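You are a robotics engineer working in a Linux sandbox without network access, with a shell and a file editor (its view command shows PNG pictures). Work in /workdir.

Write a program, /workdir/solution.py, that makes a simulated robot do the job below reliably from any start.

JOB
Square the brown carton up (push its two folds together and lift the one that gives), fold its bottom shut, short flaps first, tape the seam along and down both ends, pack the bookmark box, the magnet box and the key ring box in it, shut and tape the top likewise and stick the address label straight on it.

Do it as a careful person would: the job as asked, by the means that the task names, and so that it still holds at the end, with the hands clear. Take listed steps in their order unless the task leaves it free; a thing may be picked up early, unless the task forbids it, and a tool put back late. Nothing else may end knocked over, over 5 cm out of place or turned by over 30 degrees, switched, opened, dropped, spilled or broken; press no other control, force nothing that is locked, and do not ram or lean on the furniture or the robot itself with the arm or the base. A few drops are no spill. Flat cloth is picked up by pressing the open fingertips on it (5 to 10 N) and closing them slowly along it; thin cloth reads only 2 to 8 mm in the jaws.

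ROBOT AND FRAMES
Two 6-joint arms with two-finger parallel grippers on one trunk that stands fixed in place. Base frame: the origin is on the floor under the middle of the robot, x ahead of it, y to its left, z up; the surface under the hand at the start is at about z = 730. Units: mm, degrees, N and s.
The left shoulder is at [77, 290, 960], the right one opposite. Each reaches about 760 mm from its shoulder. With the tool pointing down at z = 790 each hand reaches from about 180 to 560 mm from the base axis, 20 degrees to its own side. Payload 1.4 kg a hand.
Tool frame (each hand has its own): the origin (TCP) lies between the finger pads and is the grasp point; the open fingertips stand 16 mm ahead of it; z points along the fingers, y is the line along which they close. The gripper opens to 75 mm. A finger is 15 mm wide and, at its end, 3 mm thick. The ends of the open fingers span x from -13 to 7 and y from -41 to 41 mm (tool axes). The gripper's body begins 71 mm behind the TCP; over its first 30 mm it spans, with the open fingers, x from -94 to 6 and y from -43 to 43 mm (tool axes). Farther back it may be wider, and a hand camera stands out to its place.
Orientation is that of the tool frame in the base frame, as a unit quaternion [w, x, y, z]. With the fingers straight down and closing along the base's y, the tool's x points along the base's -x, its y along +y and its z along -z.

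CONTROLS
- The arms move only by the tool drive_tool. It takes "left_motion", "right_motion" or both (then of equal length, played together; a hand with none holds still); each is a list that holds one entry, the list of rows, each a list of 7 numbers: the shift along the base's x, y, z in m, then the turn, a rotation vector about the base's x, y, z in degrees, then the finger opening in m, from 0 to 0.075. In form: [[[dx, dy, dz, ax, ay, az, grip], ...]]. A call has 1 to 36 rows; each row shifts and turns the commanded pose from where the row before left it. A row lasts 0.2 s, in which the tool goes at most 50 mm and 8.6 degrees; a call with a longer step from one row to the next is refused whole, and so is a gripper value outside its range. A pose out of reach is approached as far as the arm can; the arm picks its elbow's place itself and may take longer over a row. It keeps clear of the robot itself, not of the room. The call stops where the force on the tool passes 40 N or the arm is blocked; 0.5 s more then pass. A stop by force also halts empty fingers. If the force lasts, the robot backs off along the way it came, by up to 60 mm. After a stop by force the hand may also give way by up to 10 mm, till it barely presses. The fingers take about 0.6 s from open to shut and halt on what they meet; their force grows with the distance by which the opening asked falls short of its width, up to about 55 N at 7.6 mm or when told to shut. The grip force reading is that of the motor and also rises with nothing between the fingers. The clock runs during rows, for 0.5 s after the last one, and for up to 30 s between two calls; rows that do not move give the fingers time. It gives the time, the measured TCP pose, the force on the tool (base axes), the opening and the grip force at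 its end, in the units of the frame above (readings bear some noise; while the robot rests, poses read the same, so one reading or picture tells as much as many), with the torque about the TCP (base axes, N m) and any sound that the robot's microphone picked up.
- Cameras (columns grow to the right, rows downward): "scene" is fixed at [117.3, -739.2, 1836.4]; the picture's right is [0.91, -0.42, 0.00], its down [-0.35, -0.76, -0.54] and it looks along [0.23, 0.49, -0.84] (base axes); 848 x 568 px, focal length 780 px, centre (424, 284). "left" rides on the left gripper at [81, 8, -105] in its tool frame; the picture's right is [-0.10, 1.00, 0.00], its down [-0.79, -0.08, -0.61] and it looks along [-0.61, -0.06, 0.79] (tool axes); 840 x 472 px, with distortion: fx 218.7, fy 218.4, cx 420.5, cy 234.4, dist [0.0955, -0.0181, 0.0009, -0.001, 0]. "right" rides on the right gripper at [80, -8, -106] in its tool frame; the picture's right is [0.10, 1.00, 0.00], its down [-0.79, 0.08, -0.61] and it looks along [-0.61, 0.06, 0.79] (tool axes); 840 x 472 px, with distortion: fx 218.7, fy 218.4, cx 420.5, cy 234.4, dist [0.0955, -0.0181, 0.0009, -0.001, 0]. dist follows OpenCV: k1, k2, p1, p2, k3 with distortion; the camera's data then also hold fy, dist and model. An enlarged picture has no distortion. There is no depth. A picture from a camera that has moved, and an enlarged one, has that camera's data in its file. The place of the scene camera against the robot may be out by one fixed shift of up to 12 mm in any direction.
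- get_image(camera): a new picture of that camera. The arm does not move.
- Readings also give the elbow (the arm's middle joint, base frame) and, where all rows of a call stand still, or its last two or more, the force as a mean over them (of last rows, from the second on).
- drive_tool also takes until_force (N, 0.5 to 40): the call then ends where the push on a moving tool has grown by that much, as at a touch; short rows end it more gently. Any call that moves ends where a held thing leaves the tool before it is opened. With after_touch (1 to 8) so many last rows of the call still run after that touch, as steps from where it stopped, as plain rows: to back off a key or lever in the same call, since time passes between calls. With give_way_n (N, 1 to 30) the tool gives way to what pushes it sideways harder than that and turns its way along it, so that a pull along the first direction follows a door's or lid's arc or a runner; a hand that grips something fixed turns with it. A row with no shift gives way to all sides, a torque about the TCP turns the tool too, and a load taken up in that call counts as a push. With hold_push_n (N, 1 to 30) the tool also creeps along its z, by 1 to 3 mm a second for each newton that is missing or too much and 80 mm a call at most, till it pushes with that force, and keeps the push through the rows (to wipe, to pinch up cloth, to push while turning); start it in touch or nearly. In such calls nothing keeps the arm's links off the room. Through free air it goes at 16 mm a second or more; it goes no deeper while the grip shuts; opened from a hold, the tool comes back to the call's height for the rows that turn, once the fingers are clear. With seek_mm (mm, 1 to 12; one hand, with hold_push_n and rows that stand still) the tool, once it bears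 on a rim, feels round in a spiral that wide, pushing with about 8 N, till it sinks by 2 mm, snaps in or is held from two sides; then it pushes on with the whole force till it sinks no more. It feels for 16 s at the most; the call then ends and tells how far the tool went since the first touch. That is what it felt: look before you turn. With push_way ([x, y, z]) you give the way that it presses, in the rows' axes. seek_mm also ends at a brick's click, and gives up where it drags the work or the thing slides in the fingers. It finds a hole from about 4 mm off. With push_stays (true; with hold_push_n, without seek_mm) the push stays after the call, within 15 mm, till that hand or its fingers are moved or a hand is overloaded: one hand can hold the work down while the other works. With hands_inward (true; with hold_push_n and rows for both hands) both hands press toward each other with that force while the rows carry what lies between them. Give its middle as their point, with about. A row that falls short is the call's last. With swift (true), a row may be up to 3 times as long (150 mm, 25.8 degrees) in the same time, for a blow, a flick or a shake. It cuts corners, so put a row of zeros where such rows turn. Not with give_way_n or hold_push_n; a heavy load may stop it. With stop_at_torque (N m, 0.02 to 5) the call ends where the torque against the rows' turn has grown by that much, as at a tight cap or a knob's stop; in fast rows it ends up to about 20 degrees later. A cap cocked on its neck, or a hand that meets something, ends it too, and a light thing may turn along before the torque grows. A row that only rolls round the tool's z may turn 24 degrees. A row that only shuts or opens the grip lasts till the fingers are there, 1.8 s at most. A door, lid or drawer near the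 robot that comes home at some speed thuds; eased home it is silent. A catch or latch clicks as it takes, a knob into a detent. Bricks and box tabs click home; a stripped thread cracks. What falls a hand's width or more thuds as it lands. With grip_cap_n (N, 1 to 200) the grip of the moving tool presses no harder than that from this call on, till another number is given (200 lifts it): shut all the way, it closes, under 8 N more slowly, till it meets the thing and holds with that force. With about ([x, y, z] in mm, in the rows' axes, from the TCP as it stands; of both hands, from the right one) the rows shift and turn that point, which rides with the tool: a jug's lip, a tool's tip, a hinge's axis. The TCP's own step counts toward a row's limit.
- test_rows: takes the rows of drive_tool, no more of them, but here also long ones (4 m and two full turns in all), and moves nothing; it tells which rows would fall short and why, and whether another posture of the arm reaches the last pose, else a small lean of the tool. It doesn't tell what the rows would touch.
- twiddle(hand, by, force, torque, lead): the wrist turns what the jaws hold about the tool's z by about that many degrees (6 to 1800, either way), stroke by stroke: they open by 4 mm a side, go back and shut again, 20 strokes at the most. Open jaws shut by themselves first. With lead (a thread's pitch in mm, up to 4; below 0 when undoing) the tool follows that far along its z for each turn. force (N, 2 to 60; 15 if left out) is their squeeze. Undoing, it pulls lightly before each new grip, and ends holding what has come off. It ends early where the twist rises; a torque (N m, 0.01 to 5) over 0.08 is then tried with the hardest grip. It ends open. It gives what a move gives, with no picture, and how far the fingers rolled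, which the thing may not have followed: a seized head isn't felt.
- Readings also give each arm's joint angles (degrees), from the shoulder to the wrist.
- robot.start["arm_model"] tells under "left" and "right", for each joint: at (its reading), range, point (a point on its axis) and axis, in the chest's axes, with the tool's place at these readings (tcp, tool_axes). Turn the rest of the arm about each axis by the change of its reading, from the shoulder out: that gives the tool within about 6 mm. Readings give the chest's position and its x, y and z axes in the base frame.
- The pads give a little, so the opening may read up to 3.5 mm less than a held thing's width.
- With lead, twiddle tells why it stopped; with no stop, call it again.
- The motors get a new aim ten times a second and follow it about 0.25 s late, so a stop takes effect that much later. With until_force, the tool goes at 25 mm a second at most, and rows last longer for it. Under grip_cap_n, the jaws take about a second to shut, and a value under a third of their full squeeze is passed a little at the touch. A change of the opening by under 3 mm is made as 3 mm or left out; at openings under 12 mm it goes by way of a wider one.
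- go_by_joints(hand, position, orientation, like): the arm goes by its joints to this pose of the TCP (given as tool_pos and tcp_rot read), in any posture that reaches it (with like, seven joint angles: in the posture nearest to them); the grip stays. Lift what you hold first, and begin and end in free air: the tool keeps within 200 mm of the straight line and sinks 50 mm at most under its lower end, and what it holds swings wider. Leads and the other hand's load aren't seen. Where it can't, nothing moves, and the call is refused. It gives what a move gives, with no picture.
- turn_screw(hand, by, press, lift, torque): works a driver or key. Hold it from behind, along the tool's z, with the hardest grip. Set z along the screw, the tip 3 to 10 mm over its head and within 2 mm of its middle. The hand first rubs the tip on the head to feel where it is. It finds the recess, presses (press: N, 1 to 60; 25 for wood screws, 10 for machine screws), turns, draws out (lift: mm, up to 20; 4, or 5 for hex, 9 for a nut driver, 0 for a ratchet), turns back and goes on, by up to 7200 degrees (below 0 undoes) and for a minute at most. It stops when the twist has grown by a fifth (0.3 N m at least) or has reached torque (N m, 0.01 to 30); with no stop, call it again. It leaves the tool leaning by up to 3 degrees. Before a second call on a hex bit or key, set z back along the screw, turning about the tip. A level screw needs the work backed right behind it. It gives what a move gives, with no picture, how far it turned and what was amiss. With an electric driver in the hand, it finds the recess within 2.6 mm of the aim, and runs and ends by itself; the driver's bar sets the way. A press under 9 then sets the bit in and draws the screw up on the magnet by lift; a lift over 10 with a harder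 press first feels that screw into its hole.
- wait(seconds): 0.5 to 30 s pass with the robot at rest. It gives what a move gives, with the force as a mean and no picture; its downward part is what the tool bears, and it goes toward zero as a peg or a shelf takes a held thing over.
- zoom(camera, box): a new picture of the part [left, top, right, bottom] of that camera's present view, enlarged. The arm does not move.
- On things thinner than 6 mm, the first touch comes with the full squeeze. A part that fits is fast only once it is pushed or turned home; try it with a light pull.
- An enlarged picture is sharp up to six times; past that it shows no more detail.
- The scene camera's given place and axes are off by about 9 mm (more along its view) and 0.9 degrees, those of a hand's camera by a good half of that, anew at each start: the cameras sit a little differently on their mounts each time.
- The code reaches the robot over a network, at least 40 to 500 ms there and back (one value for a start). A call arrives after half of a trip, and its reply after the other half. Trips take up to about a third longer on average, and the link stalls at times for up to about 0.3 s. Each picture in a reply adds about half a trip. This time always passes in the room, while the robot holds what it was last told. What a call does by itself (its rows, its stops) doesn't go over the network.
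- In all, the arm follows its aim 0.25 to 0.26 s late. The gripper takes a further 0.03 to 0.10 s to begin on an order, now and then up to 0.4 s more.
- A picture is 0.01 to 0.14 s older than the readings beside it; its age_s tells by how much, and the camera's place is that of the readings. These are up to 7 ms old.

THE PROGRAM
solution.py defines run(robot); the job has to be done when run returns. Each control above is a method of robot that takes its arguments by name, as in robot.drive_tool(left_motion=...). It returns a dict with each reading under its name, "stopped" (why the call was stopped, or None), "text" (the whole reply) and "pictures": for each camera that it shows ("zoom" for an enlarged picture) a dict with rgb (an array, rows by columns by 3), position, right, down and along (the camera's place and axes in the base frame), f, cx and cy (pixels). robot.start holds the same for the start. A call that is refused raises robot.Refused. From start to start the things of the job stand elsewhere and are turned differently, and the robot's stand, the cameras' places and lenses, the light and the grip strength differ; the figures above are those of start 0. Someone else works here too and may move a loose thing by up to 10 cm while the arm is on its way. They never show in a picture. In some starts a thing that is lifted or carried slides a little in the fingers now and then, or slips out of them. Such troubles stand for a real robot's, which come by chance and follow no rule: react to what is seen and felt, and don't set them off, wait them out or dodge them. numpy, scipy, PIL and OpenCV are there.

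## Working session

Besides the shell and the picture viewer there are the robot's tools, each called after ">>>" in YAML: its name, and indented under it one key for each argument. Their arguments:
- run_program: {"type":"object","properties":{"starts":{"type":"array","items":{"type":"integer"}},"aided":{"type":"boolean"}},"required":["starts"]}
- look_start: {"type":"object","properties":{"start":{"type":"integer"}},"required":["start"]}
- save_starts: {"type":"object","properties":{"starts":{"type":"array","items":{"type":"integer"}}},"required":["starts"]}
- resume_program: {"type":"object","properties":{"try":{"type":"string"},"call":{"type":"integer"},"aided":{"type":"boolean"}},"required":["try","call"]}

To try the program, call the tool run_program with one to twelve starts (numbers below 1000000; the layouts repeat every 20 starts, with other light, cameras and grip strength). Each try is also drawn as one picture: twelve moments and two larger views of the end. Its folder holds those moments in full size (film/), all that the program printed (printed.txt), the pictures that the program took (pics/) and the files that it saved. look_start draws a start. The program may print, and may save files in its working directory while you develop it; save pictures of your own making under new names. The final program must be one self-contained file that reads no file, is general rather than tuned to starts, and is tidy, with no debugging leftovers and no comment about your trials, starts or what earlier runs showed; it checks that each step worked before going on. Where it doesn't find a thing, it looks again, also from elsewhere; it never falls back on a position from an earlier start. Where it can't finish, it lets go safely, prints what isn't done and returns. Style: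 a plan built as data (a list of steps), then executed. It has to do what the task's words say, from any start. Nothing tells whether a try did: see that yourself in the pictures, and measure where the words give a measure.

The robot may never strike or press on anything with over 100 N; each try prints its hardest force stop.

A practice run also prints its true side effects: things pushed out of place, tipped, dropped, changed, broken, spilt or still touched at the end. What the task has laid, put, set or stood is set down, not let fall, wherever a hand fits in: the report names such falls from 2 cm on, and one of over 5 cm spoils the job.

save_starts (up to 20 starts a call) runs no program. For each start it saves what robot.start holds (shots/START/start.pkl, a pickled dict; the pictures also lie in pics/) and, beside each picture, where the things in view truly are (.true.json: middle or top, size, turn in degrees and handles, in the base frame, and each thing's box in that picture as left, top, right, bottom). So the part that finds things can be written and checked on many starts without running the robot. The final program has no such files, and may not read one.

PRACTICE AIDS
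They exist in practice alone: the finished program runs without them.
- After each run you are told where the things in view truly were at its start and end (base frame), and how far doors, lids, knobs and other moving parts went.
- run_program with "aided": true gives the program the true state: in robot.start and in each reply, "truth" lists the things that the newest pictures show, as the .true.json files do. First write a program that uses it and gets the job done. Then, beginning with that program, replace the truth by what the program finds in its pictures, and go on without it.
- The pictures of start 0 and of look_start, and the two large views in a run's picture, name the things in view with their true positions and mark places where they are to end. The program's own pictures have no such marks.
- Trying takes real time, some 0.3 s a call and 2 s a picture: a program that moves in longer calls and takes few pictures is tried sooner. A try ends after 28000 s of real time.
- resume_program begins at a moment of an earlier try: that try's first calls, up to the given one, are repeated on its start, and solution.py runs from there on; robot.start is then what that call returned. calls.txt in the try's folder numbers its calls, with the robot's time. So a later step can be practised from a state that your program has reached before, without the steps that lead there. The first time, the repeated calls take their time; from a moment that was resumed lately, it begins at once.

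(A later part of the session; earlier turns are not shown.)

```bash
cd /workdir/dev; sed -i "s#L=open(d+'/log.txt').read().split('\\\\n')#L=re.sub(r':\\\\d+/','/',open(d+'/log.txt').read()).split('\\\\n')#" sq.py; python3 sq.py 90 | grep -v '^... *[0-9]* $'; grep "see carton" ../runs/100_start58/log.txt | head -6
```

```text
090   0 e0 L728>726 n0 F0 ok
090  11 e-3 L729>728 n0 F0 ok
090  13 e-4 L731>730 n0 F0 ok
090  14 e2 L730>728 n0 F1 ok
090  16 e-3 L732>730 n0 F0 ok
090   8 e-2 L730>730 n0 F0 ok
090   9 e1 L732>731 n0 F0 d thing left the tool.
091  15 e7 L730>729 n0 F0 ok
091  17 e1 L728>727 n0 F0 ok
091  19 e1 L732>730 n0 F1 ok
091   3 e-2 L731>730 n0 F0 ok
091   4 e-1 L737>735 n0 F17 n's folds do not give. | e0 L746>745 n0 F0  from after the stop).
092  19 e0 L731>729 n0 F4 ok
094  11 e-5 L731>None n0 F12 n's folds do not give. | e-3 L731>None n0 F12 n's folds do not give.
094  18 e1 L731>None n0 F12 n's folds do not give. | e3 L730>None n0 F13 n's folds do not give.
094  29 e1 L731>None n0 F10 n's folds do not give. | e2 L731>None n0 F9 n's folds do not give.
094   3 e-2 L732>None n0 F14 n's folds do not give. | e-3 L732>None n0 F10 n's folds do not give.
094   4 e0 L731>None n0 F0 meet the robot's body.
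094   5 e1 L732>None n0 F10 n's folds do not give. | e1 L731>None n0 F11 n's folds do not give.
095  18 e-1 L730>731 n0 F20 ok
095   4 e0 L731>731 n0 F15 carton has not opened. | e1 L731>731 n0 F0 d thing left the tool.
095   5 e0 L731>733 n0 F16 ok
096  24 e0 L731>732 n3 F15 ok
096  25 e1 L732>730 n3 F16 ok
096  39 e9 L730>731 n3 F14  the carton has moved. | e2 L730>732 n3 F15 ok
097  20 e1 L731>730 n3 F15 ok
097  21 e-2 L731>731 n3 F16 ok
097  22 e-2 L730>732 n3 F14 ok
097  25 e3 L732>733 n3 F16 ok
097  27 e-5 L731>731 n3 F16 ok
097  30 e-3 L732>733 n3 F16 ok
097  33 e-7 L732>736 n3 F16 ok
097  39 e2 L730>731 n3 F13 ok
098  23 e-2 L731>735 n25 F7 ght between the hands. | e-3 L732>732 n3 F15 ok
098  24 e0 L731>736 n25 F9 ght between the hands. | e1 L730>731 n3 F17 ok
098  26 e-1 L733>733 n3 F15 ok
098  28 e-3 L731>733 n24 F1 ght between the hands. | e-2 L731>730 n3 F16 ok
098  29 e-1 L732>734 n6 F15 ok
098  31 e-5 L731>733 n3 F14 ok
098  32 e1 L731>732 n3 F17 ok
098  34 e1 L730>730 n3 F16 ok
100  41 e0 L732>731 n3 F16 ok
100  47 e-1 L731>736 n3 F14 ok
100  49 e1 L731>733 n3 F15 ok
100  53 e-5 L733>737 n3 F16 n's folds do not give. | e-6 L733>737 n25 F10 ght between the hands. | e-4 L732>736 n24 F2 ght between the hands. | e-4 L732>733 n3 F18 ok
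100  56 e-2 L731>732 n3 F18 ok
100  57 e-1 L729>731 n3 F16 ok
100  58 e2 L731>731 n24 F2 ght between the hands. | e0 L731>732 n3 F15 ok
  see carton p25 m0.83/8880 [334,-341,738] y6 err[-3,6,2]~2 sh3 fl[0,0,0,0] 
  see carton p36 m0.79/2672 [335,-341,738] y5 err[-2,5,2]~2 sh3 fl[0,0,0,0] 
  see carton p38 m0.68/2768 [341,-143,738] y2 err[-2,11,2]~2 sh3 fl[0,0,0,0] 
  see carton p40 m0.82/2816 [340,-152,737] y3 err[-3,2,1]~2 sh3 fl[0,0,0,0] 
  see carton p41 m0.90/1696 [341,-159,739] y1 err[-4,5,4]~3 sh4 fl[0,0,0,0] 
  see carton p43 m0.84/2992 [341,-163,738] y2 err[-3,0,2]~2 sh3 fl[0,0,0,0] 
```

```bash
cd /workdir/dev; cat > sq2.py <<'EOF'
import sys,glob,re,os
for d in sorted(glob.glob('/workdir/runs/*')):
    n=os.path.basename(d)
    if not n[:3].isdigit() or int(n[:3])<int(sys.argv[1]) or not os.path.exists(d+'/log.txt'): continue
    L=re.sub(r':\d+/','/',open(d+'/log.txt').read()).split('\n')
    c=None
    for i,l in enumerate(L):
        m=re.search(r' c\[(\d+),(-?\d+)',l)
        if m: c=int(m[2])
        if 'catch_folds/f' in l:
            R=lambda l:[int(v) for v in re.search(r'R\[(.*?)\]',l)[1].split(',')]
            Lf=lambda l:[int(v) for v in re.search(r'L\[(.*?)\]',l)[1].split(',')]
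            two=[k for k in range(i+1,i+9) if 'catch_folds/m L' in L[k]][:3]
            if len(two)<3: continue
            pre=L[two[1]-1]
            def st(k):
                f=re.search(r'R\[.*?\] F\[-?\d+,(-?\d+),(-?\d+)',L[k]); m=re.search(r' c\[(\d+),(-?\d+)',L[k])
                return f'Lz{Lf(L[k])[2]} R{R(L[k])[1]-R(pre)[1]:+d},{R(L[k])[2]} F{f[1]},{f[2]} c{int(m[2])-c if m else 0:+d}'
            print(n[:3]+n[9:].rjust(3),f'x{R(l)[0]} touch{R(l)[2]} pre{R(pre)[2]} gap{c-190-R(pre)[1]} Lz{Lf(L[two[0]])[2]} |',st(two[1]),'|',st(two[2]))
EOF
python3 sq2.py 96
```

```text
096 24 x320 touch740 pre748 gap-3 Lz732 | Lz732 R+15,752 F-8,-1 c+0 | Lz734 R+20,755 F-15,-1 c+0
096 25 x319 touch741 pre748 gap0 Lz731 | Lz731 R+17,753 F-8,-1 c+1 | Lz733 R+21,756 F-16,0 c+0
096 39 x396 touch741 pre749 gap-29 Lz730 | Lz730 R+13,754 F-9,-1 c+4 | Lz730 R+14,757 F-14,0 c+4
096 39 x431 touch741 pre748 gap2 Lz731 | Lz731 R+17,754 F-8,-1 c+0 | Lz732 R+20,757 F-15,0 c+1
097 20 x418 touch740 pre749 gap1 Lz730 | Lz731 R+17,754 F-9,-2 c+0 | Lz732 R+19,758 F-15,-1 c+0
097 21 x342 touch739 pre747 gap2 Lz731 | Lz732 R+15,751 F-9,-2 c+1 | Lz734 R+19,756 F-14,0 c+1
097 22 x415 touch741 pre749 gap1 Lz732 | Lz732 R+16,755 F-8,-1 c+1 | Lz734 R+20,759 F-13,2 c+1
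097 25 x356 touch740 pre747 gap-3 Lz733 | Lz733 R+15,751 F-8,0 c+2 | Lz735 R+18,756 F-14,1 c+2
097 27 x453 touch739 pre747 gap6 Lz731 | Lz731 R+18,753 F-8,-1 c+1 | Lz732 R+21,756 F-16,0 c+1
097 30 x401 touch741 pre749 gap6 Lz733 | Lz733 R+16,755 F-8,-1 c-2 | Lz735 R+19,758 F-14,0 c-2
097 33 x455 touch741 pre748 gap7 Lz736 | Lz736 R+18,753 F-8,-1 c+0 | Lz736 R+23,756 F-16,-1 c+2
097 39 x391 touch742 pre748 gap-24 Lz730 | Lz730 R+15,757 F-7,-1 c+0 | Lz730 R+16,760 F-13,0 c-1
098 23 x395 touch740 pre747 gap4 Lz736 | Lz736 R+15,753 F-7,0 c-1 | Lz747 R+35,767 F1,1 c+22
098 23 x357 touch741 pre749 gap4 Lz732 | Lz734 R+17,755 F-6,0 c+0 | Lz735 R+21,759 F-14,-2 c+0
098 24 x321 touch740 pre748 gap-3 Lz736 | Lz737 R+16,754 F-9,-1 c+0 | Lz758 R+59,784 F0,0 c+30
098 24 x384 touch739 pre748 gap1 Lz731 | Lz731 R+16,751 F-8,-2 c-1 | Lz733 R+19,753 F-17,0 c-1
098 26 x358 touch741 pre749 gap1 Lz734 | Lz734 R+16,754 F-9,-1 c-1 | Lz735 R+19,759 F-15,0 c-1
098 28 x422 touch740 pre747 gap7 Lz731 | Lz736 R+34,764 F-1,-1 c-6 | Lz731 R+15,751 F1,0 c-7
098 28 x424 touch740 pre749 gap6 Lz730 | Lz731 R+17,755 F-8,-1 c+1 | Lz732 R+21,759 F-16,0 c+2
098 29 x431 touch740 pre748 gap-4 Lz734 | Lz743 R+32,765 F-1,-1 c-12 | Lz734 R+15,752 F0,0 c-13
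098 31 x431 touch740 pre748 gap7 Lz733 | Lz732 R+17,754 F-9,-1 c+0 | Lz733 R+20,758 F-14,0 c+0
098 32 x427 touch741 pre748 gap0 Lz732 | Lz732 R+16,756 F-6,0 c-1 | Lz734 R+19,758 F-14,1 c+0
098 34 x437 touch739 pre747 gap2 Lz730 | Lz730 R+17,754 F-7,-1 c+0 | Lz732 R+20,756 F-16,-1 c+0
100 41 x352 touch739 pre747 gap4 Lz732 | Lz732 R+18,751 F-8,-1 c+1 | Lz733 R+22,755 F-15,0 c+2
100 47 x455 touch740 pre748 gap5 Lz736 | Lz734 R+19,755 F-7,0 c+2 | Lz735 R+22,759 F-12,0 c+3
100 49 x430 touch740 pre748 gap-3 Lz732 | Lz732 R+16,752 F-8,-1 c+0 | Lz733 R+19,755 F-14,-1 c+0
100 53 x458 touch741 pre749 gap6 Lz737 | Lz738 R+17,754 F-10,-1 c-1 | Lz739 R+20,755 F-15,0 c-1
100 53 x460 touch742 pre750 gap8 Lz737 | Lz737 R+18,755 F-10,0 c-1 | Lz761 R+64,778 F0,0 c+44
100 53 x441 touch741 pre749 gap3 Lz736 | Lz739 R+33,767 F0,0 c-17 | Lz736 R+14,752 F1,1 c-18
100 53 x446 touch741 pre750 gap6 Lz733 | Lz733 R+17,753 F-9,-1 c-1 | Lz736 R+21,756 F-18,-1 c-1
100 56 x459 touch741 pre747 gap-4 Lz732 | Lz733 R+14,752 F-9,-2 c+1 | Lz734 R+18,755 F-18,0 c+1
100 57 x420 touch741 pre749 gap0 Lz731 | Lz731 R+14,755 F-10,0 c+0 | Lz733 R+17,758 F-14,0 c+0
100 58 x349 touch739 pre747 gap2 Lz731 | Lz737 R+35,766 F0,-1 c-8 | Lz732 R+16,750 F0,1 c-8
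100 58 x350 touch739 pre747 gap1 Lz732 | Lz733 R+16,752 F-8,-2 c+1 | Lz733 R+19,755 F-15,1 c+1
```

```bash
cd /workdir/dev; python3 - <<'EOF'
from ed import sub
s=open('/workdir/fin/h_open.py').read()
a=s.index('def catch_folds'); b=s.index('def push_folds')
s=s[:a]+'''def catch_folds(job, stop, fold):
    """Gets the lying carton between the hands, and gives the right hand's shift from where the fold was seen.

    While the carton is flat, it gives only to a push on the very crease.
    """
    rig, shear, across = job.rig, job.carton.shear, rz(job.carton.yaw)[:, 1]
    rig.move({RIGHT: fold(0, (0, -14, 12))})
    rig.settle(RIGHT)
    rise = rig.feel_down(RIGHT, 30).point[2] - TABLE_Z + job.crease_rise
    rig.move({LEFT: stop, RIGHT: fold(shear, (0, -14, rise))}, speed=5, loose=True)
    rig.settle(RIGHT)
    for stages in (((0, 3, 0.1), (0, 0, 0.3), (2, 0, 0.5)), ((2, 0, 0.7), (3, 0, 1))):
        pushes = [(fold(shear + lift, (0, deep, rise)), share * fold_pressure(job, shear)) for lift, deep, share in stages]
        rig.move(*({LEFT: stop.pushing(-push - 3 * UP), RIGHT: aim.pushing(push)} for aim, push in pushes), speed=3, loose=True)
        slip = sum(SIDE[hand] * (rig[hand].aim.point - rig[hand].here().point) @ across for hand in HANDS)
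        if 13 < slip < 30 and shear > LOOSE_SHEAR:  # the fold lies between the fingers
            return vec(0, 12, -13)
        if slip > 13:
            job.crease_rise = np.clip(job.crease_rise + (-1 if slip > 30 else 2), -5, 3)
            rig.move(*({hand: rig[hand].here().moved(out * SIDE[hand] * across).up(up) for hand in HANDS}
                       for out, up in ((0, 0), (35, 3), (40, 50))), speed=8, loose=True)
            raise Moved("the carton has slipped from between the hands")
    return vec(0, 0, rise)


'''+s[b:]
open('/workdir/fin/h_open.py','w').write(s)
sub('h','''    rig.move({LEFT: rig[LEFT].aim.up(4)}, {LEFT: stop.up(3)}, {LEFT: stop}, speed=4)
''','''    rig.move({LEFT: rig[LEFT].aim.up(3)}, {LEFT: stop.moved(8 * across)}, {LEFT: stop}, speed=4)
''')
sub('f','''        self.fold_force = 17  # with which the flat carton's folds are pushed next
''','''        self.fold_force = 17  # with which the flat carton's folds are pushed next
        self.crease_rise = -2.0  # by which the fingertip is then aimed above their crease
''')
EOF
W=200 ./T 100_start47 13 | head -24; W=200 ./T 100_start57 1 | grep -B9 -A6 "PRINT"
```

```text
== 13 pack the bookmark box
  see bookmark p72 m0.98/636 [456,275,742] y50 err[-3,-4,0] -0.7 
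#389 pick_box/m L[453,269,772] F[-1,0,0] g60 
#392 pick_box/m L[453,269,737] F[0,1,1] g60 
#395 pick_box/g L[452,272,735] F[0,-1,1] g41 
#396 lift_off/m L[453,271,787] F[-1,-1,0] g41 
#397 move_box/t L[419,110,785] F[2,-1,-2] g41 
#398 move_box/t L[347,-3,787] F[-2,1,-1] g41 
#399 set_down/m L[346,-4,748] F[1,-1,0] g41 
#400 set_down/m L[344,-4,740] F[0,0,0] g41 
#401 set_down/m L[345,-4,735] F[-2,1,2] g41 
#402 set_down/g L[345,-4,734] F[-2,1,0] g60 
#403 set_down/m L[346,-4,810] F[0,0,-1] g60 
#404 move_box/g L[346,-4,810] F[0,-1,-1] g75 
  see bookmark p73 m0.98/636 [352,0,742] y25 err[-4,-3,0] -0.6 
  see bookmark p74 m1.00/372 [353,1,742] y25 err[-3,-2,0] -0.6 
#411 pick_box/m R[371,11,774] F[-1,0,0] g60 
#413 pick_box/m R[375,13,754] F[-1,0,2] g60  >>  7: the force on the tool changed by as much as was asked
#414 pick_box/m R[375,13,791] F[0,0,-1] g60 
  see bookmark p75 m0.47/684 [352,-19,742] y25 err[-96,-46,0] -0.2 REJECTED
  see bookmark p75 m1.00/696 [448,25,742] y24 err[0,-2,0] -0.5 
PRINT Trying to pack the bookmark box: the fingers met something beside the bookmark box.
#418 free_hands:3296 
#419 back_off/m R[298,-43,1048] F[-1,0,-1] g75 
== 1 set the boxes aside
  see bookmark p26 m0.60/504 [571,72,742] y78 err[9,-22,0] 0.1 REJECTED
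  see bookmark p27 m1.00/636 [561,94,742] y78 err[-1,0,0] -0.1 
#73 pick_box/m L[560,89,772] F[0,0,0] g60 
#76 pick_box/m L[562,85,755] F[-2,0,2] g60  >>  7: the force on the tool changed by as much as was asked
#77 pick_box/m L[560,83,793] F[0,0,-1] g60 
  see bookmark p28 m1.00/636 [562,94,742] y78 err[0,0,0] 0.0 
PRINT Trying to set the boxes aside: the fingers met something beside the bookmark box.
#81 free_hands:3296 
#82 back_off/m L[505,105,1057] F[-2,2,-2] g75 
  see bookmark p29 m1.00/348 [576,101,742] y78 err[14,7,0] 0.2 
#85 pick_box/m L[574,94,773] F[-3,1,0] g60 
#88 pick_box/m L[575,92,733] F[4,0,2] g60 
#90 pick_box/g L[576,92,734] F[-2,0,0] g41 
```

```bash
cd /workdir/fin; sed -n '1,/^def way_out/p' g_clear.py; cat l_pack.py
```

```text
# ---------------------------------------------------------------- picking things up and making room

WORK_EDGE = 85  # the carton is worked on to the right of this y
GUN_EDGE = -520  # the tape gun waits to the right of this y
GRASP_HEIGHT = 22
LEAN_LIFT = 0.6  # mm per degree, which keeps the lower finger off the table
Grasp = namedtuple("Grasp", "tilt offset flip lean rise", defaults=(0,))
Grasp.__doc__ = """How a box is taken across its width: the tool's tilt and place along it, its heading, its
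lean across it, and how much higher than usual it stays."""
BOX_GRASPS = [Grasp(*values, lean) for lean in (0, 12, -12) for values in nearest_first(both_ways(10, 4), (0, 15, -15), (0, 180))]


def box_aim(box, grasp):
    """The open hand round a box."""
    height = box.floor + GRASP_HEIGHT - 0.1 * abs(grasp.tilt) + LEAN_LIFT * abs(grasp.lean) + grasp.rise
    rotation = box.rotation @ rx(grasp.lean) @ leaning(grasp.flip, grasp.tilt)
    return Aim(at_height(box.at(grasp.offset, 0, 0), height), rotation, min(75.0, box.size[1] + 18 + 0.5 * abs(grasp.lean)))


def grasp_ease(job, hand, name, box, grasp, floor):
    aim = box_aim(box, grasp)
    least = job.rig.ease([{hand: aim}, {hand: aim.up(60)}], [name], floor)
    if box.floor < TABLE_Z + 15:
        tips = np.array([aim.point + aim.rotation @ (x, y * (aim.grip / 2 + 3), 0) for x in (-15, 3) for y in (1, -1)])
        least = min(least, gaps(tips, stacked([job.things["table"].desk()])).min())
    return least


def pick_box(job, hand, name, grasp):
    rig = job.rig
    job.approach(name, {hand: box_aim(job.things[name], grasp).up(60).gripping(75.0)})
    box = job.things[name]
    aim = box_aim(box, grasp)
    rig.move({hand: aim.up(38)})
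    rig.settle(hand)
    if rig.move({hand: aim}, speed=5, touch=7):
        rig.move({hand: aim.up(60)})
        job.find(name, hand)
        raise Trouble(f"the fingers met something beside the {name}")
    rig.settle(hand)
    rig.grip([hand], 0.0, 14)
    if not -7 < rig[hand].gap() - box.size[1] < 3 + 0.5 * abs(grasp.lean):
        rig.grip([hand], aim.grip)
        rig.move({hand: aim.up(60)})
        raise Trouble(f"the {name} is not between the fingers")
    job.take(hand, name, box_aim(box, grasp._replace(lean=0)).up(LEAN_LIFT * abs(grasp.lean)), box.size[1] - 2)
    lift_off(job, hand)


def lift_off(job, hand):
    """Raises the hand's load, drawing it away from anything that overhangs it."""
    arm = job.rig[hand]
    ways = ([arm.aim.up(18), arm.aim.moved((x, y, 30)), arm.aim.moved((x, y, 55))] for x, y in nearest_first((0, -12, -24), both_ways(12, 2)))
    way = best(ways, lambda aims, floor: job.rig.ease([{hand: aim, "cargo": {hand: arm.cargo}} for aim in aims[1:]], (), floor), 12)[0]
    job.rig.move(*({hand: aim} for aim in way), speed=12)


def way_out(aim):


# ---------------------------------------------------------------- packing

Berth = namedtuple("Berth", "across along end lean")
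Berth.__doc__ = """A box's place on the carton's floor, the end of the carton that the fingers point to, and
their lean across it, which keeps the wrist off the far flap."""
BERTHS = {"bookmark box": Berth(-33, 0, 1, 0), "magnet box": Berth(38, -45, -1, 14), "key ring box": Berth(38, 58, 1, 14)}
CARTON_FLOOR = -47


def packing_grasp(name):
    """The box is held off its middle, so that the gripper stays in the middle of the carton."""
    berth = BERTHS[name]
    return Grasp(15, 22 - berth.along * berth.end, 0, 0, BOXES[name][0][2] - 23)


def berthed(carton, name, up=0):
    """A box in its berth; or, leaning, above it and nearer the carton's middle."""
    berth, size = BERTHS[name], BOXES[name][0]
    across, lean = berth.across * np.interp(up, (40, 100), (1, 0.5)), berth.lean * (up > 0)
    height = CARTON_FLOOR + size[2] / 2 + size[1] / 2 * abs(cos_sin(lean)[1]) + up
    return Box(carton.at(across, berth.along, height), carton.rotation @ ry(-lean) @ rz(90 * berth.end), size)


def lies_in(carton, box):
    across, along, height = (box.centre - carton.centre) @ carton.rotation
    return abs(across) < 75 and abs(along) < 105 and height < 35


def facing_right_hand(box):
    """The box, seen so that its x points away from the right shoulder."""
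    return box.placed(box.centre, wrap(box.yaw, heading(box.centre - SHOULDER[RIGHT]), 180))


def handing_ease(job, name, box, floor):
    box = facing_right_hand(box)
    least = grasp_ease(job, RIGHT, name, box, packing_grasp(name), floor)
    return min(least, job.rig.ease([{RIGHT: box_aim(box, packing_grasp(name)).up(130)}], [name], floor))


def lower_into_carton(job, name):
    """Takes the box that the right hand holds down into its berth, lets go of it and comes out again."""
    rig, arm = job.rig, job.rig[RIGHT]

    def over(up, grip=0.0):
        return {RIGHT: held.aim_for(berthed(job.carton, name, up), grip)}

    held = arm.cargo
    job.approach(CARTON, over(200), SIDES)
    job.sight_load(RIGHT, [RIGHT], ("pitch", "turn"))
    held = arm.cargo
    rig.move(over(200))
    rig.settle(RIGHT)
    if not rig.move(over(100), over(40), speed=5, touch=8):
        rig.settle(RIGHT)
        rig.move(over(3), speed=4, touch=6)
    height = arm.here().tcp[2] - over(1)[RIGHT].tcp[2]
    way_out = [up for up in (40, 100, 190) if up > height] or [200]
    if height > 36:
        rig.move(*map(over, way_out), speed=14)
        raise Trouble(f"something stopped the {name} on its way into the carton")
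    job.leave(RIGHT, berthed(job.carton, name))
    opening = held.size[1] + 9
    rig.grip([RIGHT], opening)
    rig.move(*(over(up, opening) for up in way_out), speed=14, loose=True)


def pack(job, name):
    if not lies_in(job.carton, job.things[name]):
        if handing_ease(job, name, job.things[name], 8) <= 8:
            pass_on(job, LEFT, name, lambda place: handing_ease(job, name, place, 14) > 14)
        job.park(LEFT)
        job.things[name] = facing_right_hand(job.things[name])
        pick_box(job, RIGHT, name, packing_grasp(name))
        lower_into_carton(job, name)
    if not job.glance(name, [RIGHT], ["z", "pitch"], {"x": 14, "y": 14}):
        job.find(name, RIGHT)
    if not lies_in(job.carton, job.things[name]):
        raise Trouble(f"the {name} is not in the carton")
    del job.things[name]


def bring_before(job):
    """Sets the packed carton before the robot."""
    carry(job, folding_place(job))
```

```bash
cd /workdir/dev; python3 - <<'EOF'
from ed import sub
sub('f','''        views = [View(self.rig, hand) for hand in hands]
        fit = locate(self.things[name], views, self.screens(name), {**NEARBY, **(spans or {})}, free)
        return self.accept(name, fit, -0.06 if name == CARTON and displacement(self.carton, fit.thing) < 9 else 0.02)
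''','''        views = [View(self.rig, hand) for hand in hands]
        fit = locate(self.things[name], views, self.screens(name), {**NEARBY, **(spans or {})}, free)
        if fit.match < 0.8:
            wider = locate(self.things[name], views, self.screens(name), {**(spans or {}), "x": 28, "y": 28, "yaw": 12}, free)
            fit = wider if wider.match > fit.match + 0.12 else fit
        return self.accept(name, fit, -0.06 if name == CARTON and displacement(self.carton, fit.thing) < 9 else 0.02)
''')
EOF
W=200 ./T 100_start47 18 | grep -B14 -A3 "PRINT"; W=260 ./T 100_start49 11 | grep -B8 -A8 "PRINT"
```

```text
#588 cover_shorts/m R[402,-121,886] F[-1,-1,0] g75 
  see carton p109 m0.97/1184 [429,-96,783] y47 err[-3,-4,0]~1 sh91 fl[-1,70,1,74] 
#590 cover_shorts/m R[404,-120,867] F[-1,0,-1] g75 
#593 cover_shorts/m R[404,-121,828] F[0,-1,2] g75 c[432,-92,782] w88 t:93,93,0,-0
#594 cover_shorts/m L[405,-9,873] F[-1,-1,5] g3 c[430,-94,783] w88 t:94,94,38,-0
#595 bend_far/m L[397,-19,859] F[0,0,1] g3 R[509,-124,875] F[0,1,0] g0 c[429,-96,782] w88 t:89,87,60,-0
#596 bend_far/m R[508,-128,860] F[2,1,3] g0 c[429,-95,782] w88 t:89,87,60,-0
#597 bend_far/g L[397,-18,858] F[0,1,1] g22 
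#598 bend_far/m L[355,7,872] F[0,0,0] g42 
#599 press_far/m R[502,-131,831] F[0,0,12] g0 d[-8,-13,-16] c[429,-95,782] w88 t:90,90,90,-0
  see carton p110 m0.90/1200 [428,-98,783] y47 err[-1,-3,1]~1 sh91 fl[91,88,18,90] 
#603 pinch_long/m L[299,-56,904] F[0,-1,0] g50 
#605 pinch_long/m L[327,-94,875] F[-1,2,1] g50 c[428,-101,782] w88 t:90,90,90,-3
#606 pinch_long/g L[328,-96,877] F[0,0,1] g0 c[428,-101,782] w88 t:90,90,90,-1
PRINT Trying to fold the top's long flaps: the near flap is not between the fingers.
#607 free_hands:3296 
#608 back_off/m L[304,-63,951] F[1,0,-1] g25 
#609 back_off/m R[499,-136,932] F[-2,0,-1] g25 c[425,-105,782] w88 t:89,86,52,-1
== 11 tip it over
  see carton p78 m0.88/1360 [392,-53,861] y98 err[3,-1,0]~3 sh89 fl[90,90,90,90] 
#393 tip_over/m L[377,52,899] F[1,0,0] g0 R[407,-160,745] F[0,0,1] g0 
#396 tip_over/m R[404,-138,740] F[0,0,1] g0 
#397 tip_over/m L[391,-35,946] F[-2,1,0] g0 c[391,-78,871] w88 b:90,90,90,90
#398 tip_over/m R[416,-274,857] F[0,1,1] g0  >> right hand out of reach, approached as far as the arm can: row 9 (row 9: joint 4 at its end (1 is at the shoulder); short by 4.0 mm and 1.0 degrees)
#399 tip_over/s R[416,-275,859] F[0,1,-1] g0  >> right hand out of reach, approached as far as the arm can: row 1 (row 1: joint 4 at its end (1 is at the shoulder); short by 7.0 mm and 1.0 degrees)
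#400 tip_over/s R[417,-277,859] F[0,1,1] g0  >> right hand out of reach, approached as far as the arm can: row 1 (row 1: joint 4 at its end (1 is at the shoulder); short by 8.0 mm and 1.0 degrees)
PRINT Trying to tip it over: right hand out of reach, approached as far as the arm can: row 1 (row 1: joint 4 at its end (1 is at the shoulder).
#401 free_hands:3296 
#402 back_off/m L[387,3,1026] F[0,0,-2] g25 c[386,-44,861] w88 b:90,90,90,90
#403 back_off/m R[418,-278,860] F[0,-1,0] g25  >> right hand out of reach, approached as far as the arm can: row 1 (row 1: joint 4 at its end (1 is at the shoulder); short by 6.0 mm and 1.0 degrees)
#404 back_off/m R[418,-279,861] F[0,-1,0] g25  >> right hand out of reach, approached as far as the arm can: row 1 (row 1: joint 4 at its end (1 is at the shoulder); short by 5.0 mm and 1.0 degrees)
#405 back_off/m R[419,-281,861] F[-2,1,0] g25  >> right hand out of reach, approached as far as the arm can: row 1 (row 1: joint 4 at its end (1 is at the shoulder); short by 4.0 mm and 1.0 degrees)
  see carton p79 m0.66/1104 [383,-31,861] y97 err[1,3,0]~3 sh90 fl[90,90,90,90] REJECTED
  see carton p80 m0.75/2160 [385,-30,861] y98 err[2,4,0]~0 sh89 fl[90,90,90,90] 
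  see carton p82 m0.76/1424 [384,-33,861] y100 err[0,0,0]~3 sh89 fl[90,90,90,90] 
```

```bash
cd /workdir/fin; sed -n '/^def cover_shorts/,$p' i_fold.py; cat k_turn.py
```

```text
def cover_shorts(job, place):
    """Gets the far flap over the short ones, on which it jams unless the right hand keeps both of them flat."""
    rig = job.rig
    rig.travel({RIGHT: shorts_hold(job.carton, 125)})
    job.glance(CARTON, HANDS, ["shear", "left", "right"])
    for aside in (0, 5, -5):
        if rig[LEFT].gap() < 1.5:
            raise Trouble("the far flap has slipped from the fingers")
        rig.move({RIGHT: shorts_hold(job.carton, 60)}, loose=True)
        job.glance(CARTON, [RIGHT], ["left", "right"])
        rig.move({RIGHT: shorts_hold(job.carton, 40, aside)})
        rig.settle(RIGHT)
        rig.move({RIGHT: shorts_hold(job.carton, 0, aside)}, speed=10)
        upright = rig[LEFT].aim
        rig.move(*({LEFT: long_pinch(place, "far", max(angle, job.carton.flap("far")))} for angle in (10, 20, 30, 40)), turn=5)
        if rig[LEFT].gap() < 5.5:
            return
        rig.move({LEFT: long_pinch(place, "far", 20)}, {LEFT: upright}, turn=5, loose=True)
    raise Trouble("the far flap jams on a short one")


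def bend_far(job, place):
    """Draws the carton to its place and bends the far flap, until the right hand can take it over."""
    rig, peak = job.rig, far_peak(place)
    draw_by_far_flap(job, place)
    cover_shorts(job, place)
    carton = job.carton
    rig.move({RIGHT: shorts_hold(carton, 115)}, {LEFT: long_pinch(place, "far", 54)},
             {LEFT: long_pinch(place, "far", peak), RIGHT: far_press(carton, peak, 5).up(65)},
             {RIGHT: far_press(carton, peak, 5).up(10)}, loose=True)
    rig.move({RIGHT: far_press(carton, peak, 2)}, {RIGHT: far_press(carton, peak, 2, 4)}, speed=5, loose=True)
    rig.grip([LEFT], 22.0)
    opened = [long_pinch(place, "far", peak, 22 + 2 * lift, lift) for lift in (5, 10)]
    rig.move(*({LEFT: aim} for aim in (*opened, opened[-1].back(50))), loose=True)
    job.carton = carton.folded(far=peak, left=88, right=88)


def catch_far(job):
    """Brings the right hand onto a far flap that has been bent before."""
    if taping_ease(job, job.carton, 2) <= 2:
        draw_by_far_flap(job, taping_place(job))
        leave_long(job, 30.0)
    job.park(LEFT)
    job.approach(CARTON, {RIGHT: far_press(job.carton, job.carton.flap("far"), 5).up(60)}, ["far", "near"])
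    job.rig.settle(RIGHT)
    job.rig.move({RIGHT: far_press(job.carton, job.carton.flap("far"), 5).up(10)})


def press_far(job):
    rig, carton = job.rig, job.carton
    way = [far_press(carton, angle, 2, np.interp(angle, (55, 68, 90), (0, 4, 7))) for angle in np.linspace(carton.flap("far"), 90, 5)]
    rig.move(*({RIGHT: aim} for aim in (*way[1:], far_press(carton, 90, 2, 12))), speed=8)
    job.carton = carton.folded(far=90, left=90, right=90)
    if rig[RIGHT].here().point[2] > carton.at(0, 0, 62)[2]:
        raise Trouble("the far flap does not go down")


def bend_near(job):
    pinch_long(job, "near", leeway=35)
    bend_long(job, job.carton, "near", 10, 20, 30, 42, 54, 68, 54, 38)
    leave_long(job, 34.0)
    job.carton = job.carton.folded(near=30)


def press_near(job):
    """Presses the near flap down. The left hand takes over both long flaps."""
    rig = job.rig
    first = max(36, job.carton.flap("near"))
    job.approach(CARTON, {LEFT: near_press(job.carton, first, 20).up(45)}, ["near"], leeway=35)
    carton = job.carton
    rig.move({LEFT: near_press(carton, first, 20).up(15)})
    rig.settle(LEFT)
    way = [near_press(carton, angle, 2, np.interp(angle, (36, 90), (0, 6))) for angle in np.linspace(first, 90, 5)]
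    rig.move(*({LEFT: aim} for aim in way), speed=8, loose=True)
    for force in (9, 12):
        rig[LEFT].correct(0.9, UP)
        rig.move({LEFT: near_press(carton, 90, 4, force)}, speed=4, loose=True)
    job.carton = carton.folded(near=90)
    across, _, height = (rig[LEFT].here().point - rig[LEFT].aim.point) @ carton.rotation
    if abs(across) > 12 or height > 8:
        raise Trouble("the near flap does not go down")
    rig.move({RIGHT: rig[RIGHT].aim.up(3)}, {RIGHT: rig[RIGHT].aim.up(70)}, speed=12)


def fold_longs(job):
    """Folds both long flaps down where the carton can be taped, and keeps the left hand on them."""
    if job.carton.flap("far") > 40:
        catch_far(job)
    else:
        bend_far(job, taping_place(job))
    press_far(job)
    if job.carton.flap("near") < 25:
        bend_near(job)
    press_near(job)
    job.rig.travel({RIGHT: shorts_hold(job.carton, 125).moved(job.carton.rotation @ (-20, -120, 0))})
    if not job.glance(CARTON, HANDS, ["shear", "far", "near"]) or min(job.carton.flap("far"), job.carton.flap("near")) < 78:
        raise Trouble("the long flaps are not held down")
    job.holding = True


# ---------------------------------------------------------------- turning the carton over

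def best_tool(job, usual, moments, floor=-math.inf, enough=12):
    """Of the tool orientations round a usual heading, tilt and roll: the one that suits the moments, and the margin."""
    tools = (leaning(*np.add(usual, change)) for change in nearest_first(both_ways(20, 2), both_ways(10, 1), both_ways(30, 1)))
    return best(tools, lambda tool, low: job.rig.ease(moments(tool), [CARTON], max(low, floor)), enough)


def steering_tip(carton, hand, tool, off, along, up=0, force=0):
    """The fingertips on a long wall: off its middle they turn the carton."""
    aim = tip_at(carton.at(SIDE[hand] * (86.4 + off), SIDE[hand] * along, 15 + up), tool)
    return aim.pushing(-SIDE[hand] * force * carton.rotation[:, 0])


def lever(carton, target):
    """How far off the walls' middles the fingertips begin."""
    turn = wrap(target.yaw - carton.yaw)
    return math.copysign(70, turn) * (abs(turn) > 3)


def steering_tools(job, target, floor=-math.inf):
    def moments(hand, tool):
        return [{hand: steering_tip(job.carton, hand, tool, 25, first, 60)},
                *({hand: steering_tip(place, hand, tool, 0, along), "at": place} for place, along in
                  ((job.carton, first), (turned, first), (turned, 0), (target, 0)))]
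    turned, first = job.carton.placed(job.carton.centre, target.yaw), lever(job.carton, target)
    return {hand: best_tool(job, usual, partial(moments, hand), floor) for hand, usual in ((LEFT, (-100, 50, -150)), (RIGHT, (80, 40, 150)))}


def steer(job, target):
    """Turns the upright carton between two fingertips, then slides it between them."""
    rig, tools, first = job.rig, steering_tools(job, target), lever(job.carton, target)

    def tips(place, off=0, up=0, along=first, force=0):
        return {hand: steering_tip(place, hand, tools[hand][0], off, along, up, force) for hand in HANDS}

    job.approach(CARTON, tips(job.carton, 25, 60))
    rig.move(tips(job.carton, 25))
    rig.settle(*HANDS)
    turned = job.carton.placed(job.carton.centre, target.yaw)
    if first:
        rig.move(*(tips(place) for place in [job.carton, *between(job.carton, turned, 4)]), speed=8)
        rig.move(tips(turned, 14), tips(turned, 14, 0, 0), speed=15)
    rig.move(tips(turned, -3, 0, 0, 3), speed=8)
    rig.move(tips(target, -3, 0, 0, 3), speed=8)
    rig.move(tips(target, 4, 0, 0), speed=3)
    job.carton = target
    rig.move(tips(target, 25, 0, 0), tips(target, 25, 60, 0))
    if not job.glance(CARTON, HANDS, spans={"x": 21, "y": 21, "yaw": 12}):
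        job.find(CARTON, RIGHT)


def bring_in_reach(job, target, moments):
    """Steers a carton that has strayed toward a target, until the hands can do these moments of work on it."""
    for _ in range(4):
        if job.rig.ease(moments(job.carton), [CARTON]) > -3:
            return
        steer(job, between(job.carton, job.carton.placed(target.centre, target.yaw), 1 + int(abs(wrap(target.yaw - job.carton.yaw)) / 35))[0])


def turning_spot(job, target):
    """The nearest place where the carton meets nothing as it is turned, and then slid to the target."""
    def score(place, floor):
        turned = place.placed(place.centre, target.yaw)
        return min(job.space(stage, CARTON, overhang=25) for stage in between(place, turned, 6) + between(turned, target, 6))

    shifts = nearest_first(both_ways(12, 4) + [-60, -72], both_ways(20, 3))
    return best((job.carton.placed(job.carton.centre + (x, y, 0), job.carton.yaw) for x, y in shifts), score, min(18, score(target, 0) - 1))[0]


def tipped(carton, angle):
    """The carton, standing on its flaps, tipped about the lower edge of the near one."""
    rotation = carton.rotation @ ry(-angle)
    return replace(carton, centre=carton.at(-83.4, 0, -131) + rotation @ (83.4, 0, 131), rotation=rotation)


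def lying(carton):
    """The carton once it has been tipped onto its near wall, with its open end as the one to be worked on."""
    return Carton(tipped(carton, 90).centre, rz(carton.yaw + 180) @ ry(-90), under=90.0).resting()


def tipping_push(carton, tool, angle, off=0):
    return tip_at(tipped(carton, angle).at(86.4 + off, 0, 37), tool)


def foot_stop(carton, tool, off=0):
    return tip_at(carton.at(-88.4 - off, 0, -123), tool)


def receiver(carton, angle, back=0):
    """The right fingers under the upper edge of the near wall."""
    rotation = sideways(carton.yaw - 15, np.interp(angle, (70, 85), (15, 30)), 1)
    point = tipped(carton, angle).at(-83.4, 0, 53) + (22 - back) * rotation[:, 2] - 6 * UP
    return tip_at(at_height(point, max(point[2], TABLE_Z + 7)), rotation)


def tipping_tools(job, carton, floor=-math.inf):
    def pushes(tool):
        return [{LEFT: tipping_push(carton, tool, angle), "at": tipped(carton, angle)} for angle in (0, 20, 40)]

    def stops(tool):
        return [{RIGHT: foot_stop(carton, tool), "at": tipped(carton, 20)}, {RIGHT: foot_stop(carton, tool, 40).up(60)},
                *({RIGHT: foot_stop(carton, tool, 20).back(70).toward(receiver(carton, 44, 40), share)} for share in (0, 0.5))]

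    return {LEFT: best_tool(job, (-80, 50, -90), pushes, floor), RIGHT: best_tool(job, (60, 60, 90), stops, floor)}


def packing_stands(carton):
    spots = nearest_first(both_ways(20, 2) + [-60, -80], both_ways(20, 2), both_ways(10, 1))
    upright = Carton(vec(0, 0, 0), np.eye(3), under=carton.under).resting()
    return [upright.placed(vec(400 + x, -200 + y, 0), yaw - 165) for x, y, yaw in spots]


def second_raisings(job, carton, count=12):
    stands = [stand for stand in packing_stands(carton) if job.space(stand, CARTON) > 25][:count]
    pinches = nearest_first((-30, 0, -60), (30, 45, 15), (20, 28, 35))
    return (raising(carton, stand, along, skew, dip, -1) for stand in stands for along, skew, dip in pinches)


def turning_ease(job, carton, floor):
    moments = [{RIGHT: receiver(carton, angle, back)} for angle, back in ((44, 40), (44, 0), (70, 0), (85, 0), (85, 45))]
    least = carton_ease(job, moments, [tipped(carton, angle) for angle in (0, 45, 90)], floor)
    for tools in (tipping_tools, steering_tools):
        if least > floor:
            least = min(least, *(margin for _, margin in tools(job, carton, floor).values()))
    if least > floor:
        ways = second_raisings(job, lying(carton), 1)
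        least = min(least, best(ways, lambda way, low: raising_ease(job, way, max(low, floor)), least)[1])
    return least


def set_sideways(job):
    """Turns the carton until it can be tipped to the right."""
    job.find(CARTON, RIGHT)
    spots = nearest_first(both_ways(15, 2) + [-45, -60, -75], both_ways(20, 2), both_ways(6, 1) + [12, 18])
    target = choose((job.carton.placed(vec(400 + x, -50 + y, 0), 78 + yaw) for x, y, yaw in spots),
                    partial(turning_ease, job), "turn the carton over", enough=10, least=-2)
    needed, spot = min(3, turning_ease(job, target, -5) - 5), turning_spot(job, target)
    if lever(job.carton, target) and displacement(job.carton, spot) > 1:
        steer(job, spot)
    for _ in range(3):
        if displacement(job.carton, target) < 32 and turning_ease(job, job.carton, needed) > needed:
            return
        steer(job, target)


def tip_over(job):
    """Tips the carton with the left hand and lowers it onto its side with the right."""
    rig = job.rig
    (push_tool, _), (stop_tool, _) = tipping_tools(job, job.carton).values()
    job.approach(CARTON, {LEFT: tipping_push(job.carton, push_tool, 0, 25), RIGHT: foot_stop(job.carton, stop_tool, 40).up(60)})
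    carton = job.carton
    push, stop = partial(tipping_push, carton, push_tool), partial(foot_stop, carton, stop_tool)
    rig.move({LEFT: push(0, 20), RIGHT: stop(20).up(6)})
    rig.settle(*HANDS)
    rig.move({RIGHT: stop()}, speed=8)
    rig.move(*({LEFT: push(angle)} for angle in range(0, 21, 5)), speed=6)
    rig.move({RIGHT: stop(20).back(70)}, {RIGHT: receiver(carton, 44, 40)})
    rig.settle(RIGHT)
    rig.move({RIGHT: receiver(carton, 44)}, speed=15)
    rig.move(*({LEFT: push(angle)} for angle in range(25, 41, 5)), speed=6)
    rig.move({LEFT: push(40, 30)})
    rig.move(*({RIGHT: receiver(carton, angle)} for angle in range(50, 86, 5)), speed=8)
    rig.move({RIGHT: receiver(carton, 85, 45)}, speed=5)
    job.carton = lying(carton)
    rig.move({RIGHT: rig[RIGHT].aim.up(100)})
    job.find(CARTON, LEFT, SIDES, {"x": 21, "y": 21, "yaw": 12})


def stand_on_bottom(job):
    if not job.carton.upright:
        raise_carton(job, LEFT, partial(second_raisings, job))
        job.carton = job.carton.turned_about()
    job.park(LEFT)
    job.find(CARTON, RIGHT, SIDES, {"x": 21, "y": 21, "yaw": 12})
```

```bash
cd /workdir/dev; python3 - <<'EOF'
from ed import sub
sub('k','''share)} for share in (0, 0.5))]''','''share)} for share in (0, 0.3, 0.5, 0.7))]''')
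EOF
cat ../runs/09[678]*/log.txt ../runs/100*/log.txt | grep -E "^PRINT (Trying|About|Back)" | sed -E 's/row [0-9]+/row/; s/\[.*\]//' | cut -c7-130 | sort | uniq -c | sort -rn; cat inj.py inj_a.py; sed -n '/^class Gun/,/^class Feeder/p' ../fin/d_things.py; grep -n "^GUN_" ../fin/d_things.py
```

```text
      6 Trying to square the carton up: the carton's folds are not caught between the hands.
      4 Trying to check the label: the label is not seen on the carton.
      4 About to square the carton up: the carton has moved.
      3 Trying to tape the bottom: there is no room to move the tape gun.
      3 Trying to lay the tape gun ready: 0.0751 is not a number from 0 to 0.075.
      3 Trying to fold the top's long flaps: no free way for the left hand.
      2 Trying to tape the bottom: stopped in row (left hand): the force on the tool passed its limit at 53 N (the readings are from
      2 Trying to pack the key ring box: stopped in row (right hand): the held thing left the tool.
      2 About to stick the label on: the carton has moved.
      2 About to pack the key ring box: the key ring box has moved.
      1 Trying to tip it over: right hand out of reach, approached as far as the arm can: row (row 1: joint 4 at its end (1 is at th
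      1 Trying to tape the top: right hand out of reach, approached as far as the arm can: row (row 1: the arm would meet the other 
      1 Trying to tape the bottom: stopped in row (right hand): the held thing left the tool.
      1 Trying to tape the bottom: stopped in row (left hand): the force on the tool passed its limit at 48 N (the readings are from
      1 Trying to tape the bottom: right hand out of reach, approached as far as the arm can: row (row 1: the arm would meet the oth
      1 Trying to stand it on its bottom: left hand out of reach, approached as far as the arm can: row (row 1: the arm can't take t
      1 Trying to square the carton up: the left hand can't reach .
      1 Trying to square the carton up: the carton's folds do not give.
      1 Trying to set the boxes aside: the fingers met something beside the bookmark box.
      1 Trying to pack the magnet box: stopped in row (right hand): the held thing left the tool.
      1 Trying to pack the key ring box: the key ring box is not between the fingers.
      1 Trying to pack the bookmark box: the fingers met something beside the bookmark box.
      1 Trying to lay the tape gun ready: the right hand can't reach .
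      1 Trying to fold the top's short flaps: the carton gives way instead of its flaps.
      1 Trying to fold the top's long flaps: the near flap is not between the fingers.
      1 Trying to fold the top's long flaps: left hand out of reach, approached as far as the arm can: row (row 20: the arm would me
      1 About to set the boxes aside: the magnet box has moved.
      1 About to set the boxes aside: the bookmark box has moved.
      1 About to pack the bookmark box: the bookmark box has moved.
      1 About to fold the top's long flaps: the carton has moved.

# fault injection: let go of the gun at some call of the first taping
_send = Rig.send; _count = [0]
def _inj(self, tracks, **options):
    stop = _send(self, tracks, **options)
    f = sys._getframe(1); names = []
    while f: names.append(f.f_code.co_name); f = f.f_back
    if 'tape' in names and 'ready_gun' not in names and isinstance(self[RIGHT].cargo, Gun) and RIGHT in tracks and not stop:
        _count[0] += 1
        key = int(abs(sum(self.robot.start['left_contact_force']) * 10 + sum(self.robot.start['pictures']['left']['position']) * 10))
        if _count[0] == INJECT[key % len(INJECT)]:
            log('PRINT INJECT', _count[0], names[:3])
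            self.robot.drive_tool(right_motion=[[[0, 0, 0, 0, 0, 0, 0.05]] * 4])
            self.take_reading(self.robot.drive_tool(right_motion=[[[0, 0, 0, 0, 0, 0, 0.0]]]))
            return 'stopped (injected): the held thing left the tool'
    return stop
Rig.send = _inj
INJECT=[2,2,3,6,12,20,28,36]
class Gun(Thing):
    """The tape gun as it lies on its side, with x toward its nose."""
    face_up: bool = True  # whether it lies on the side from which it can be taken for taping
    spacing, weight, balance = 9, 4.6, (20, -10, 0)

    @property
    def yaw(self):
        return heading(self.rotation[:, 0])

    @cached_property
    def bulk(self):
        return np.column_stack([GUN_BALLS[:, :3] @ self.rotation.T + self.centre, GUN_BALLS[:, 3]])

    def parts(self):
        roll = [block(GUN_HUB, rz(turn), (52, 22, 29)) for turn in (0, 45, 90, 135)]
        return roll + [block((-88.5, -17, 0), np.eye(3), (64.5, 11, 19)), block((118, -36, 0), rz(-35), (44, 16, 29)),
                       spanning((-36, -34, -29), (0, 24, -27))]

    def screens(self):
        return self.blocks()[4:5]

    def edges(self):
        if self.face_up:
            return (circle(*GUN_HUB[:2], 37, 25) + circle(*GUN_HUB[:2], 53, 24)
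                    + cuboid(-88.5, -17, 64, 10, -17, 17) + circle(*GUN_ROLLER[:2], 11.5, 25, 6))
        rims = circle(*GUN_HUB[:2], 37, -25) + circle(*GUN_HUB[:2], 53, -24)
        return (loop(*(vec(x, y, -27) for x, y in GUN_PLATE)) + [(a, b) for a, b in rims if a[1] + b[1] > 60]
                + cuboid(-94, -17, 58, 10, -10, 24))


LABEL_HALF = (57, 38)
GUN_HUB, GUN_ROLLER = vec(41, 9.5, 0), vec(142, -51, 0)
GUN_PLATE = ((-36, 24), (70, 27), (151, -43), (143, -52), (96, -41), (-36, -34))  # on the side that usually lies below
GUN_BALLS = np.array([[*(GUN_HUB + 27 * rz(turn)[:, 0] + z * UP), 28] for turn in range(0, 360, 60) for z in (-6, 6)]
                     + [[x, y, z, 15] for x, y in ((142, -51), (125, -32), (105, -20)) for z in (-15, 15)]
                     + [[x, -17, 0, 18] for x in range(-135, -10, 25)])

FLAP = 80
FLAT_SHEAR = 3.0
SIDES = ("far", "left", "near", "right")


@dataclass(frozen=True)
class Carton(Thing):
    """The carton. Its z points to the end that is worked on, its y to the left along the seam.

    shear is the angle between its walls (90 when square). flaps holds how far the four flaps at
    that end are folded in, under the same for all those at the other end, and taped whether
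    the seam at that end is.
    """
    shear: float = 90.0
    flaps: tuple = (0.0, 0.0, 0.0, 0.0)
    under: float = 0.0
    taped: bool = False
    spacing = 16

    @property
    def upright(self):
        return bool(self.rotation[2, 2] > 0.5)

    def flap(self, side):
        return self.flaps[SIDES.index(side)]

    def folded(self, **angles):
        return replace(self, flaps=tuple(angles.get(side, angle) for side, angle in zip(SIDES, self.flaps)))

    def sprung(self):
        """The same carton with nothing holding its flaps down."""
        far, near = (angle * (0.57 if angle > 60 else 1) for angle in (self.flap("far"), self.flap("near")))
        shorts = {side: min(self.flap(side), 68 if far < 25 else 89) for side in HANDS}
        return replace(self.folded(far=far, near=near, **shorts), taped=False)

    def varied(self, name, amount):
        if name in SIDES:
            fixed = self.taped or (name == "near" and not self.upright)
            return self if fixed else self.folded(**{name: min(self.flap(name) + amount, 100 if name in HANDS else 91)})
        if name == "shear":
            return replace(self, shear=self.shear + amount) if self.upright else self.sheared(self.shear + amount)
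        return super().varied(name, amount).resting() if name == "pitch" else super().varied(name, amount)

    def resting(self):
        """The same carton, set down on the table."""
        lowest = (np.reshape(self.edges(), (-1, 3)) @ self.rotation[2]).min()
        return replace(self, centre=at_height(self.centre, TABLE_Z - lowest + 1.7 * (self.under > 45 or not self.upright)))

    def left_fold(self):
        """Of the lying carton: the middle of the fold on its left that lies on the table."""
        return at_height(self.at(0, 110 + 80 * cos_sin(self.shear)[0], 0), TABLE_Z)

    def sheared(self, shear):
        """The lying carton at another shear, with its lower wall where it is."""
        other = replace(self, shear=shear).resting()
        return replace(other, centre=other.centre + self.left_fold() - other.left_fold())

    def turned_about(self):
        """The same carton, seen with its left and right exchanged."""
        return replace(self, rotation=self.rotation @ rz(180), flaps=self.flaps[2:] + self.flaps[:2])

    def wall(self, side):
        """A wall's middle, its outward normal, the way along it, its half length and half height."""
        c, s = cos_sin(self.shear)
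        sign = 1 if side in ("far", "left") else -1
        if side in ("far", "near"):
            return sign * vec(80 * s + 1.7, -80 * c, 0), sign * vec(1, 0, 0), sign * vec(0, 1, 0), 110 + 1.7 * s, 51
        along = vec(-80 * s - 1.7, 80 * c, 0)
        return sign * vec(0, 110 + 1.7 * s, 0), sign * vec(c, s, 0), sign * unit(along), norm(along), 47

    def flap_frame(self, side, angle=None, end=1):
        """The middle of a flap's hinge, and axes: out of the flap, along the hinge, up the flap."""
        middle, out, along, _, height = self.wall(side)
        c, s = cos_sin((self.flap(side) if end > 0 else self.under) if angle is None else angle)
        up = c * end * UP - s * out
        return middle + end * height * UP, np.column_stack([np.cross(along, up), along, up])

    def on_flap(self, side, angle, reach, along=0.0, lift=0.0):
        """A point of a flap folded by that angle: from its hinge, to its left, and off its outer face."""
        hinge, frame = self.flap_frame(side, angle)
        return self.at(*(hinge + frame @ (lift, along, reach)))

    def parts(self):
        parts = []
        for side in SIDES:
            middle, _, along, half, height = self.wall(side)
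            parts.append(block(middle, np.column_stack([np.cross(along, UP), along, UP]), (1.7, half, height)))
            for end in (1, -1):
                hinge, frame = self.flap_frame(side, end=end)
                parts.append(block(hinge + frame[:, 2] * FLAP / 2, frame, (1.7, half - 3.5, FLAP / 2)))
        return parts

    def edges(self):
        edges = []
        for side in SIDES:
            middle, _, along, half, _ = self.wall(side)
            edges.append((middle + half * along - 47 * UP, middle + half * along + 47 * UP))
            for end in (1, -1):
                hinge, frame = self.flap_frame(side, end=end)
                edges += loop(*(hinge + frame @ (0, k * (half - 3.5), reach)
                                for k, reach in ((1, 0), (-1, 0), (-1, FLAP), (1, FLAP))))
        return edges

    def sharp(self):
        sharp = []
        for side, angle in zip(SIDES, self.flaps):
            sharp.append(self.shear > 25 or side in ("left", "right"))
            for bend, taped in ((angle, self.taped), (self.under, self.under > 45)):
                sharp += [bend > 25, True, not taped and (bend < 88 or side in ("far", "near")), True]
        return np.array(sharp)
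218:GUN_HUB, GUN_ROLLER = vec(41, 9.5, 0), vec(142, -51, 0)
219:GUN_PLATE = ((-36, 24), (70, 27), (151, -43), (143, -52), (96, -41), (-36, -34))  # on the side that usually lies below
220:GUN_BALLS = np.array([[*(GUN_HUB + 27 * rz(turn)[:, 0] + z * UP), 28] for turn in range(0, 360, 60) for z in (-6, 6)]
```

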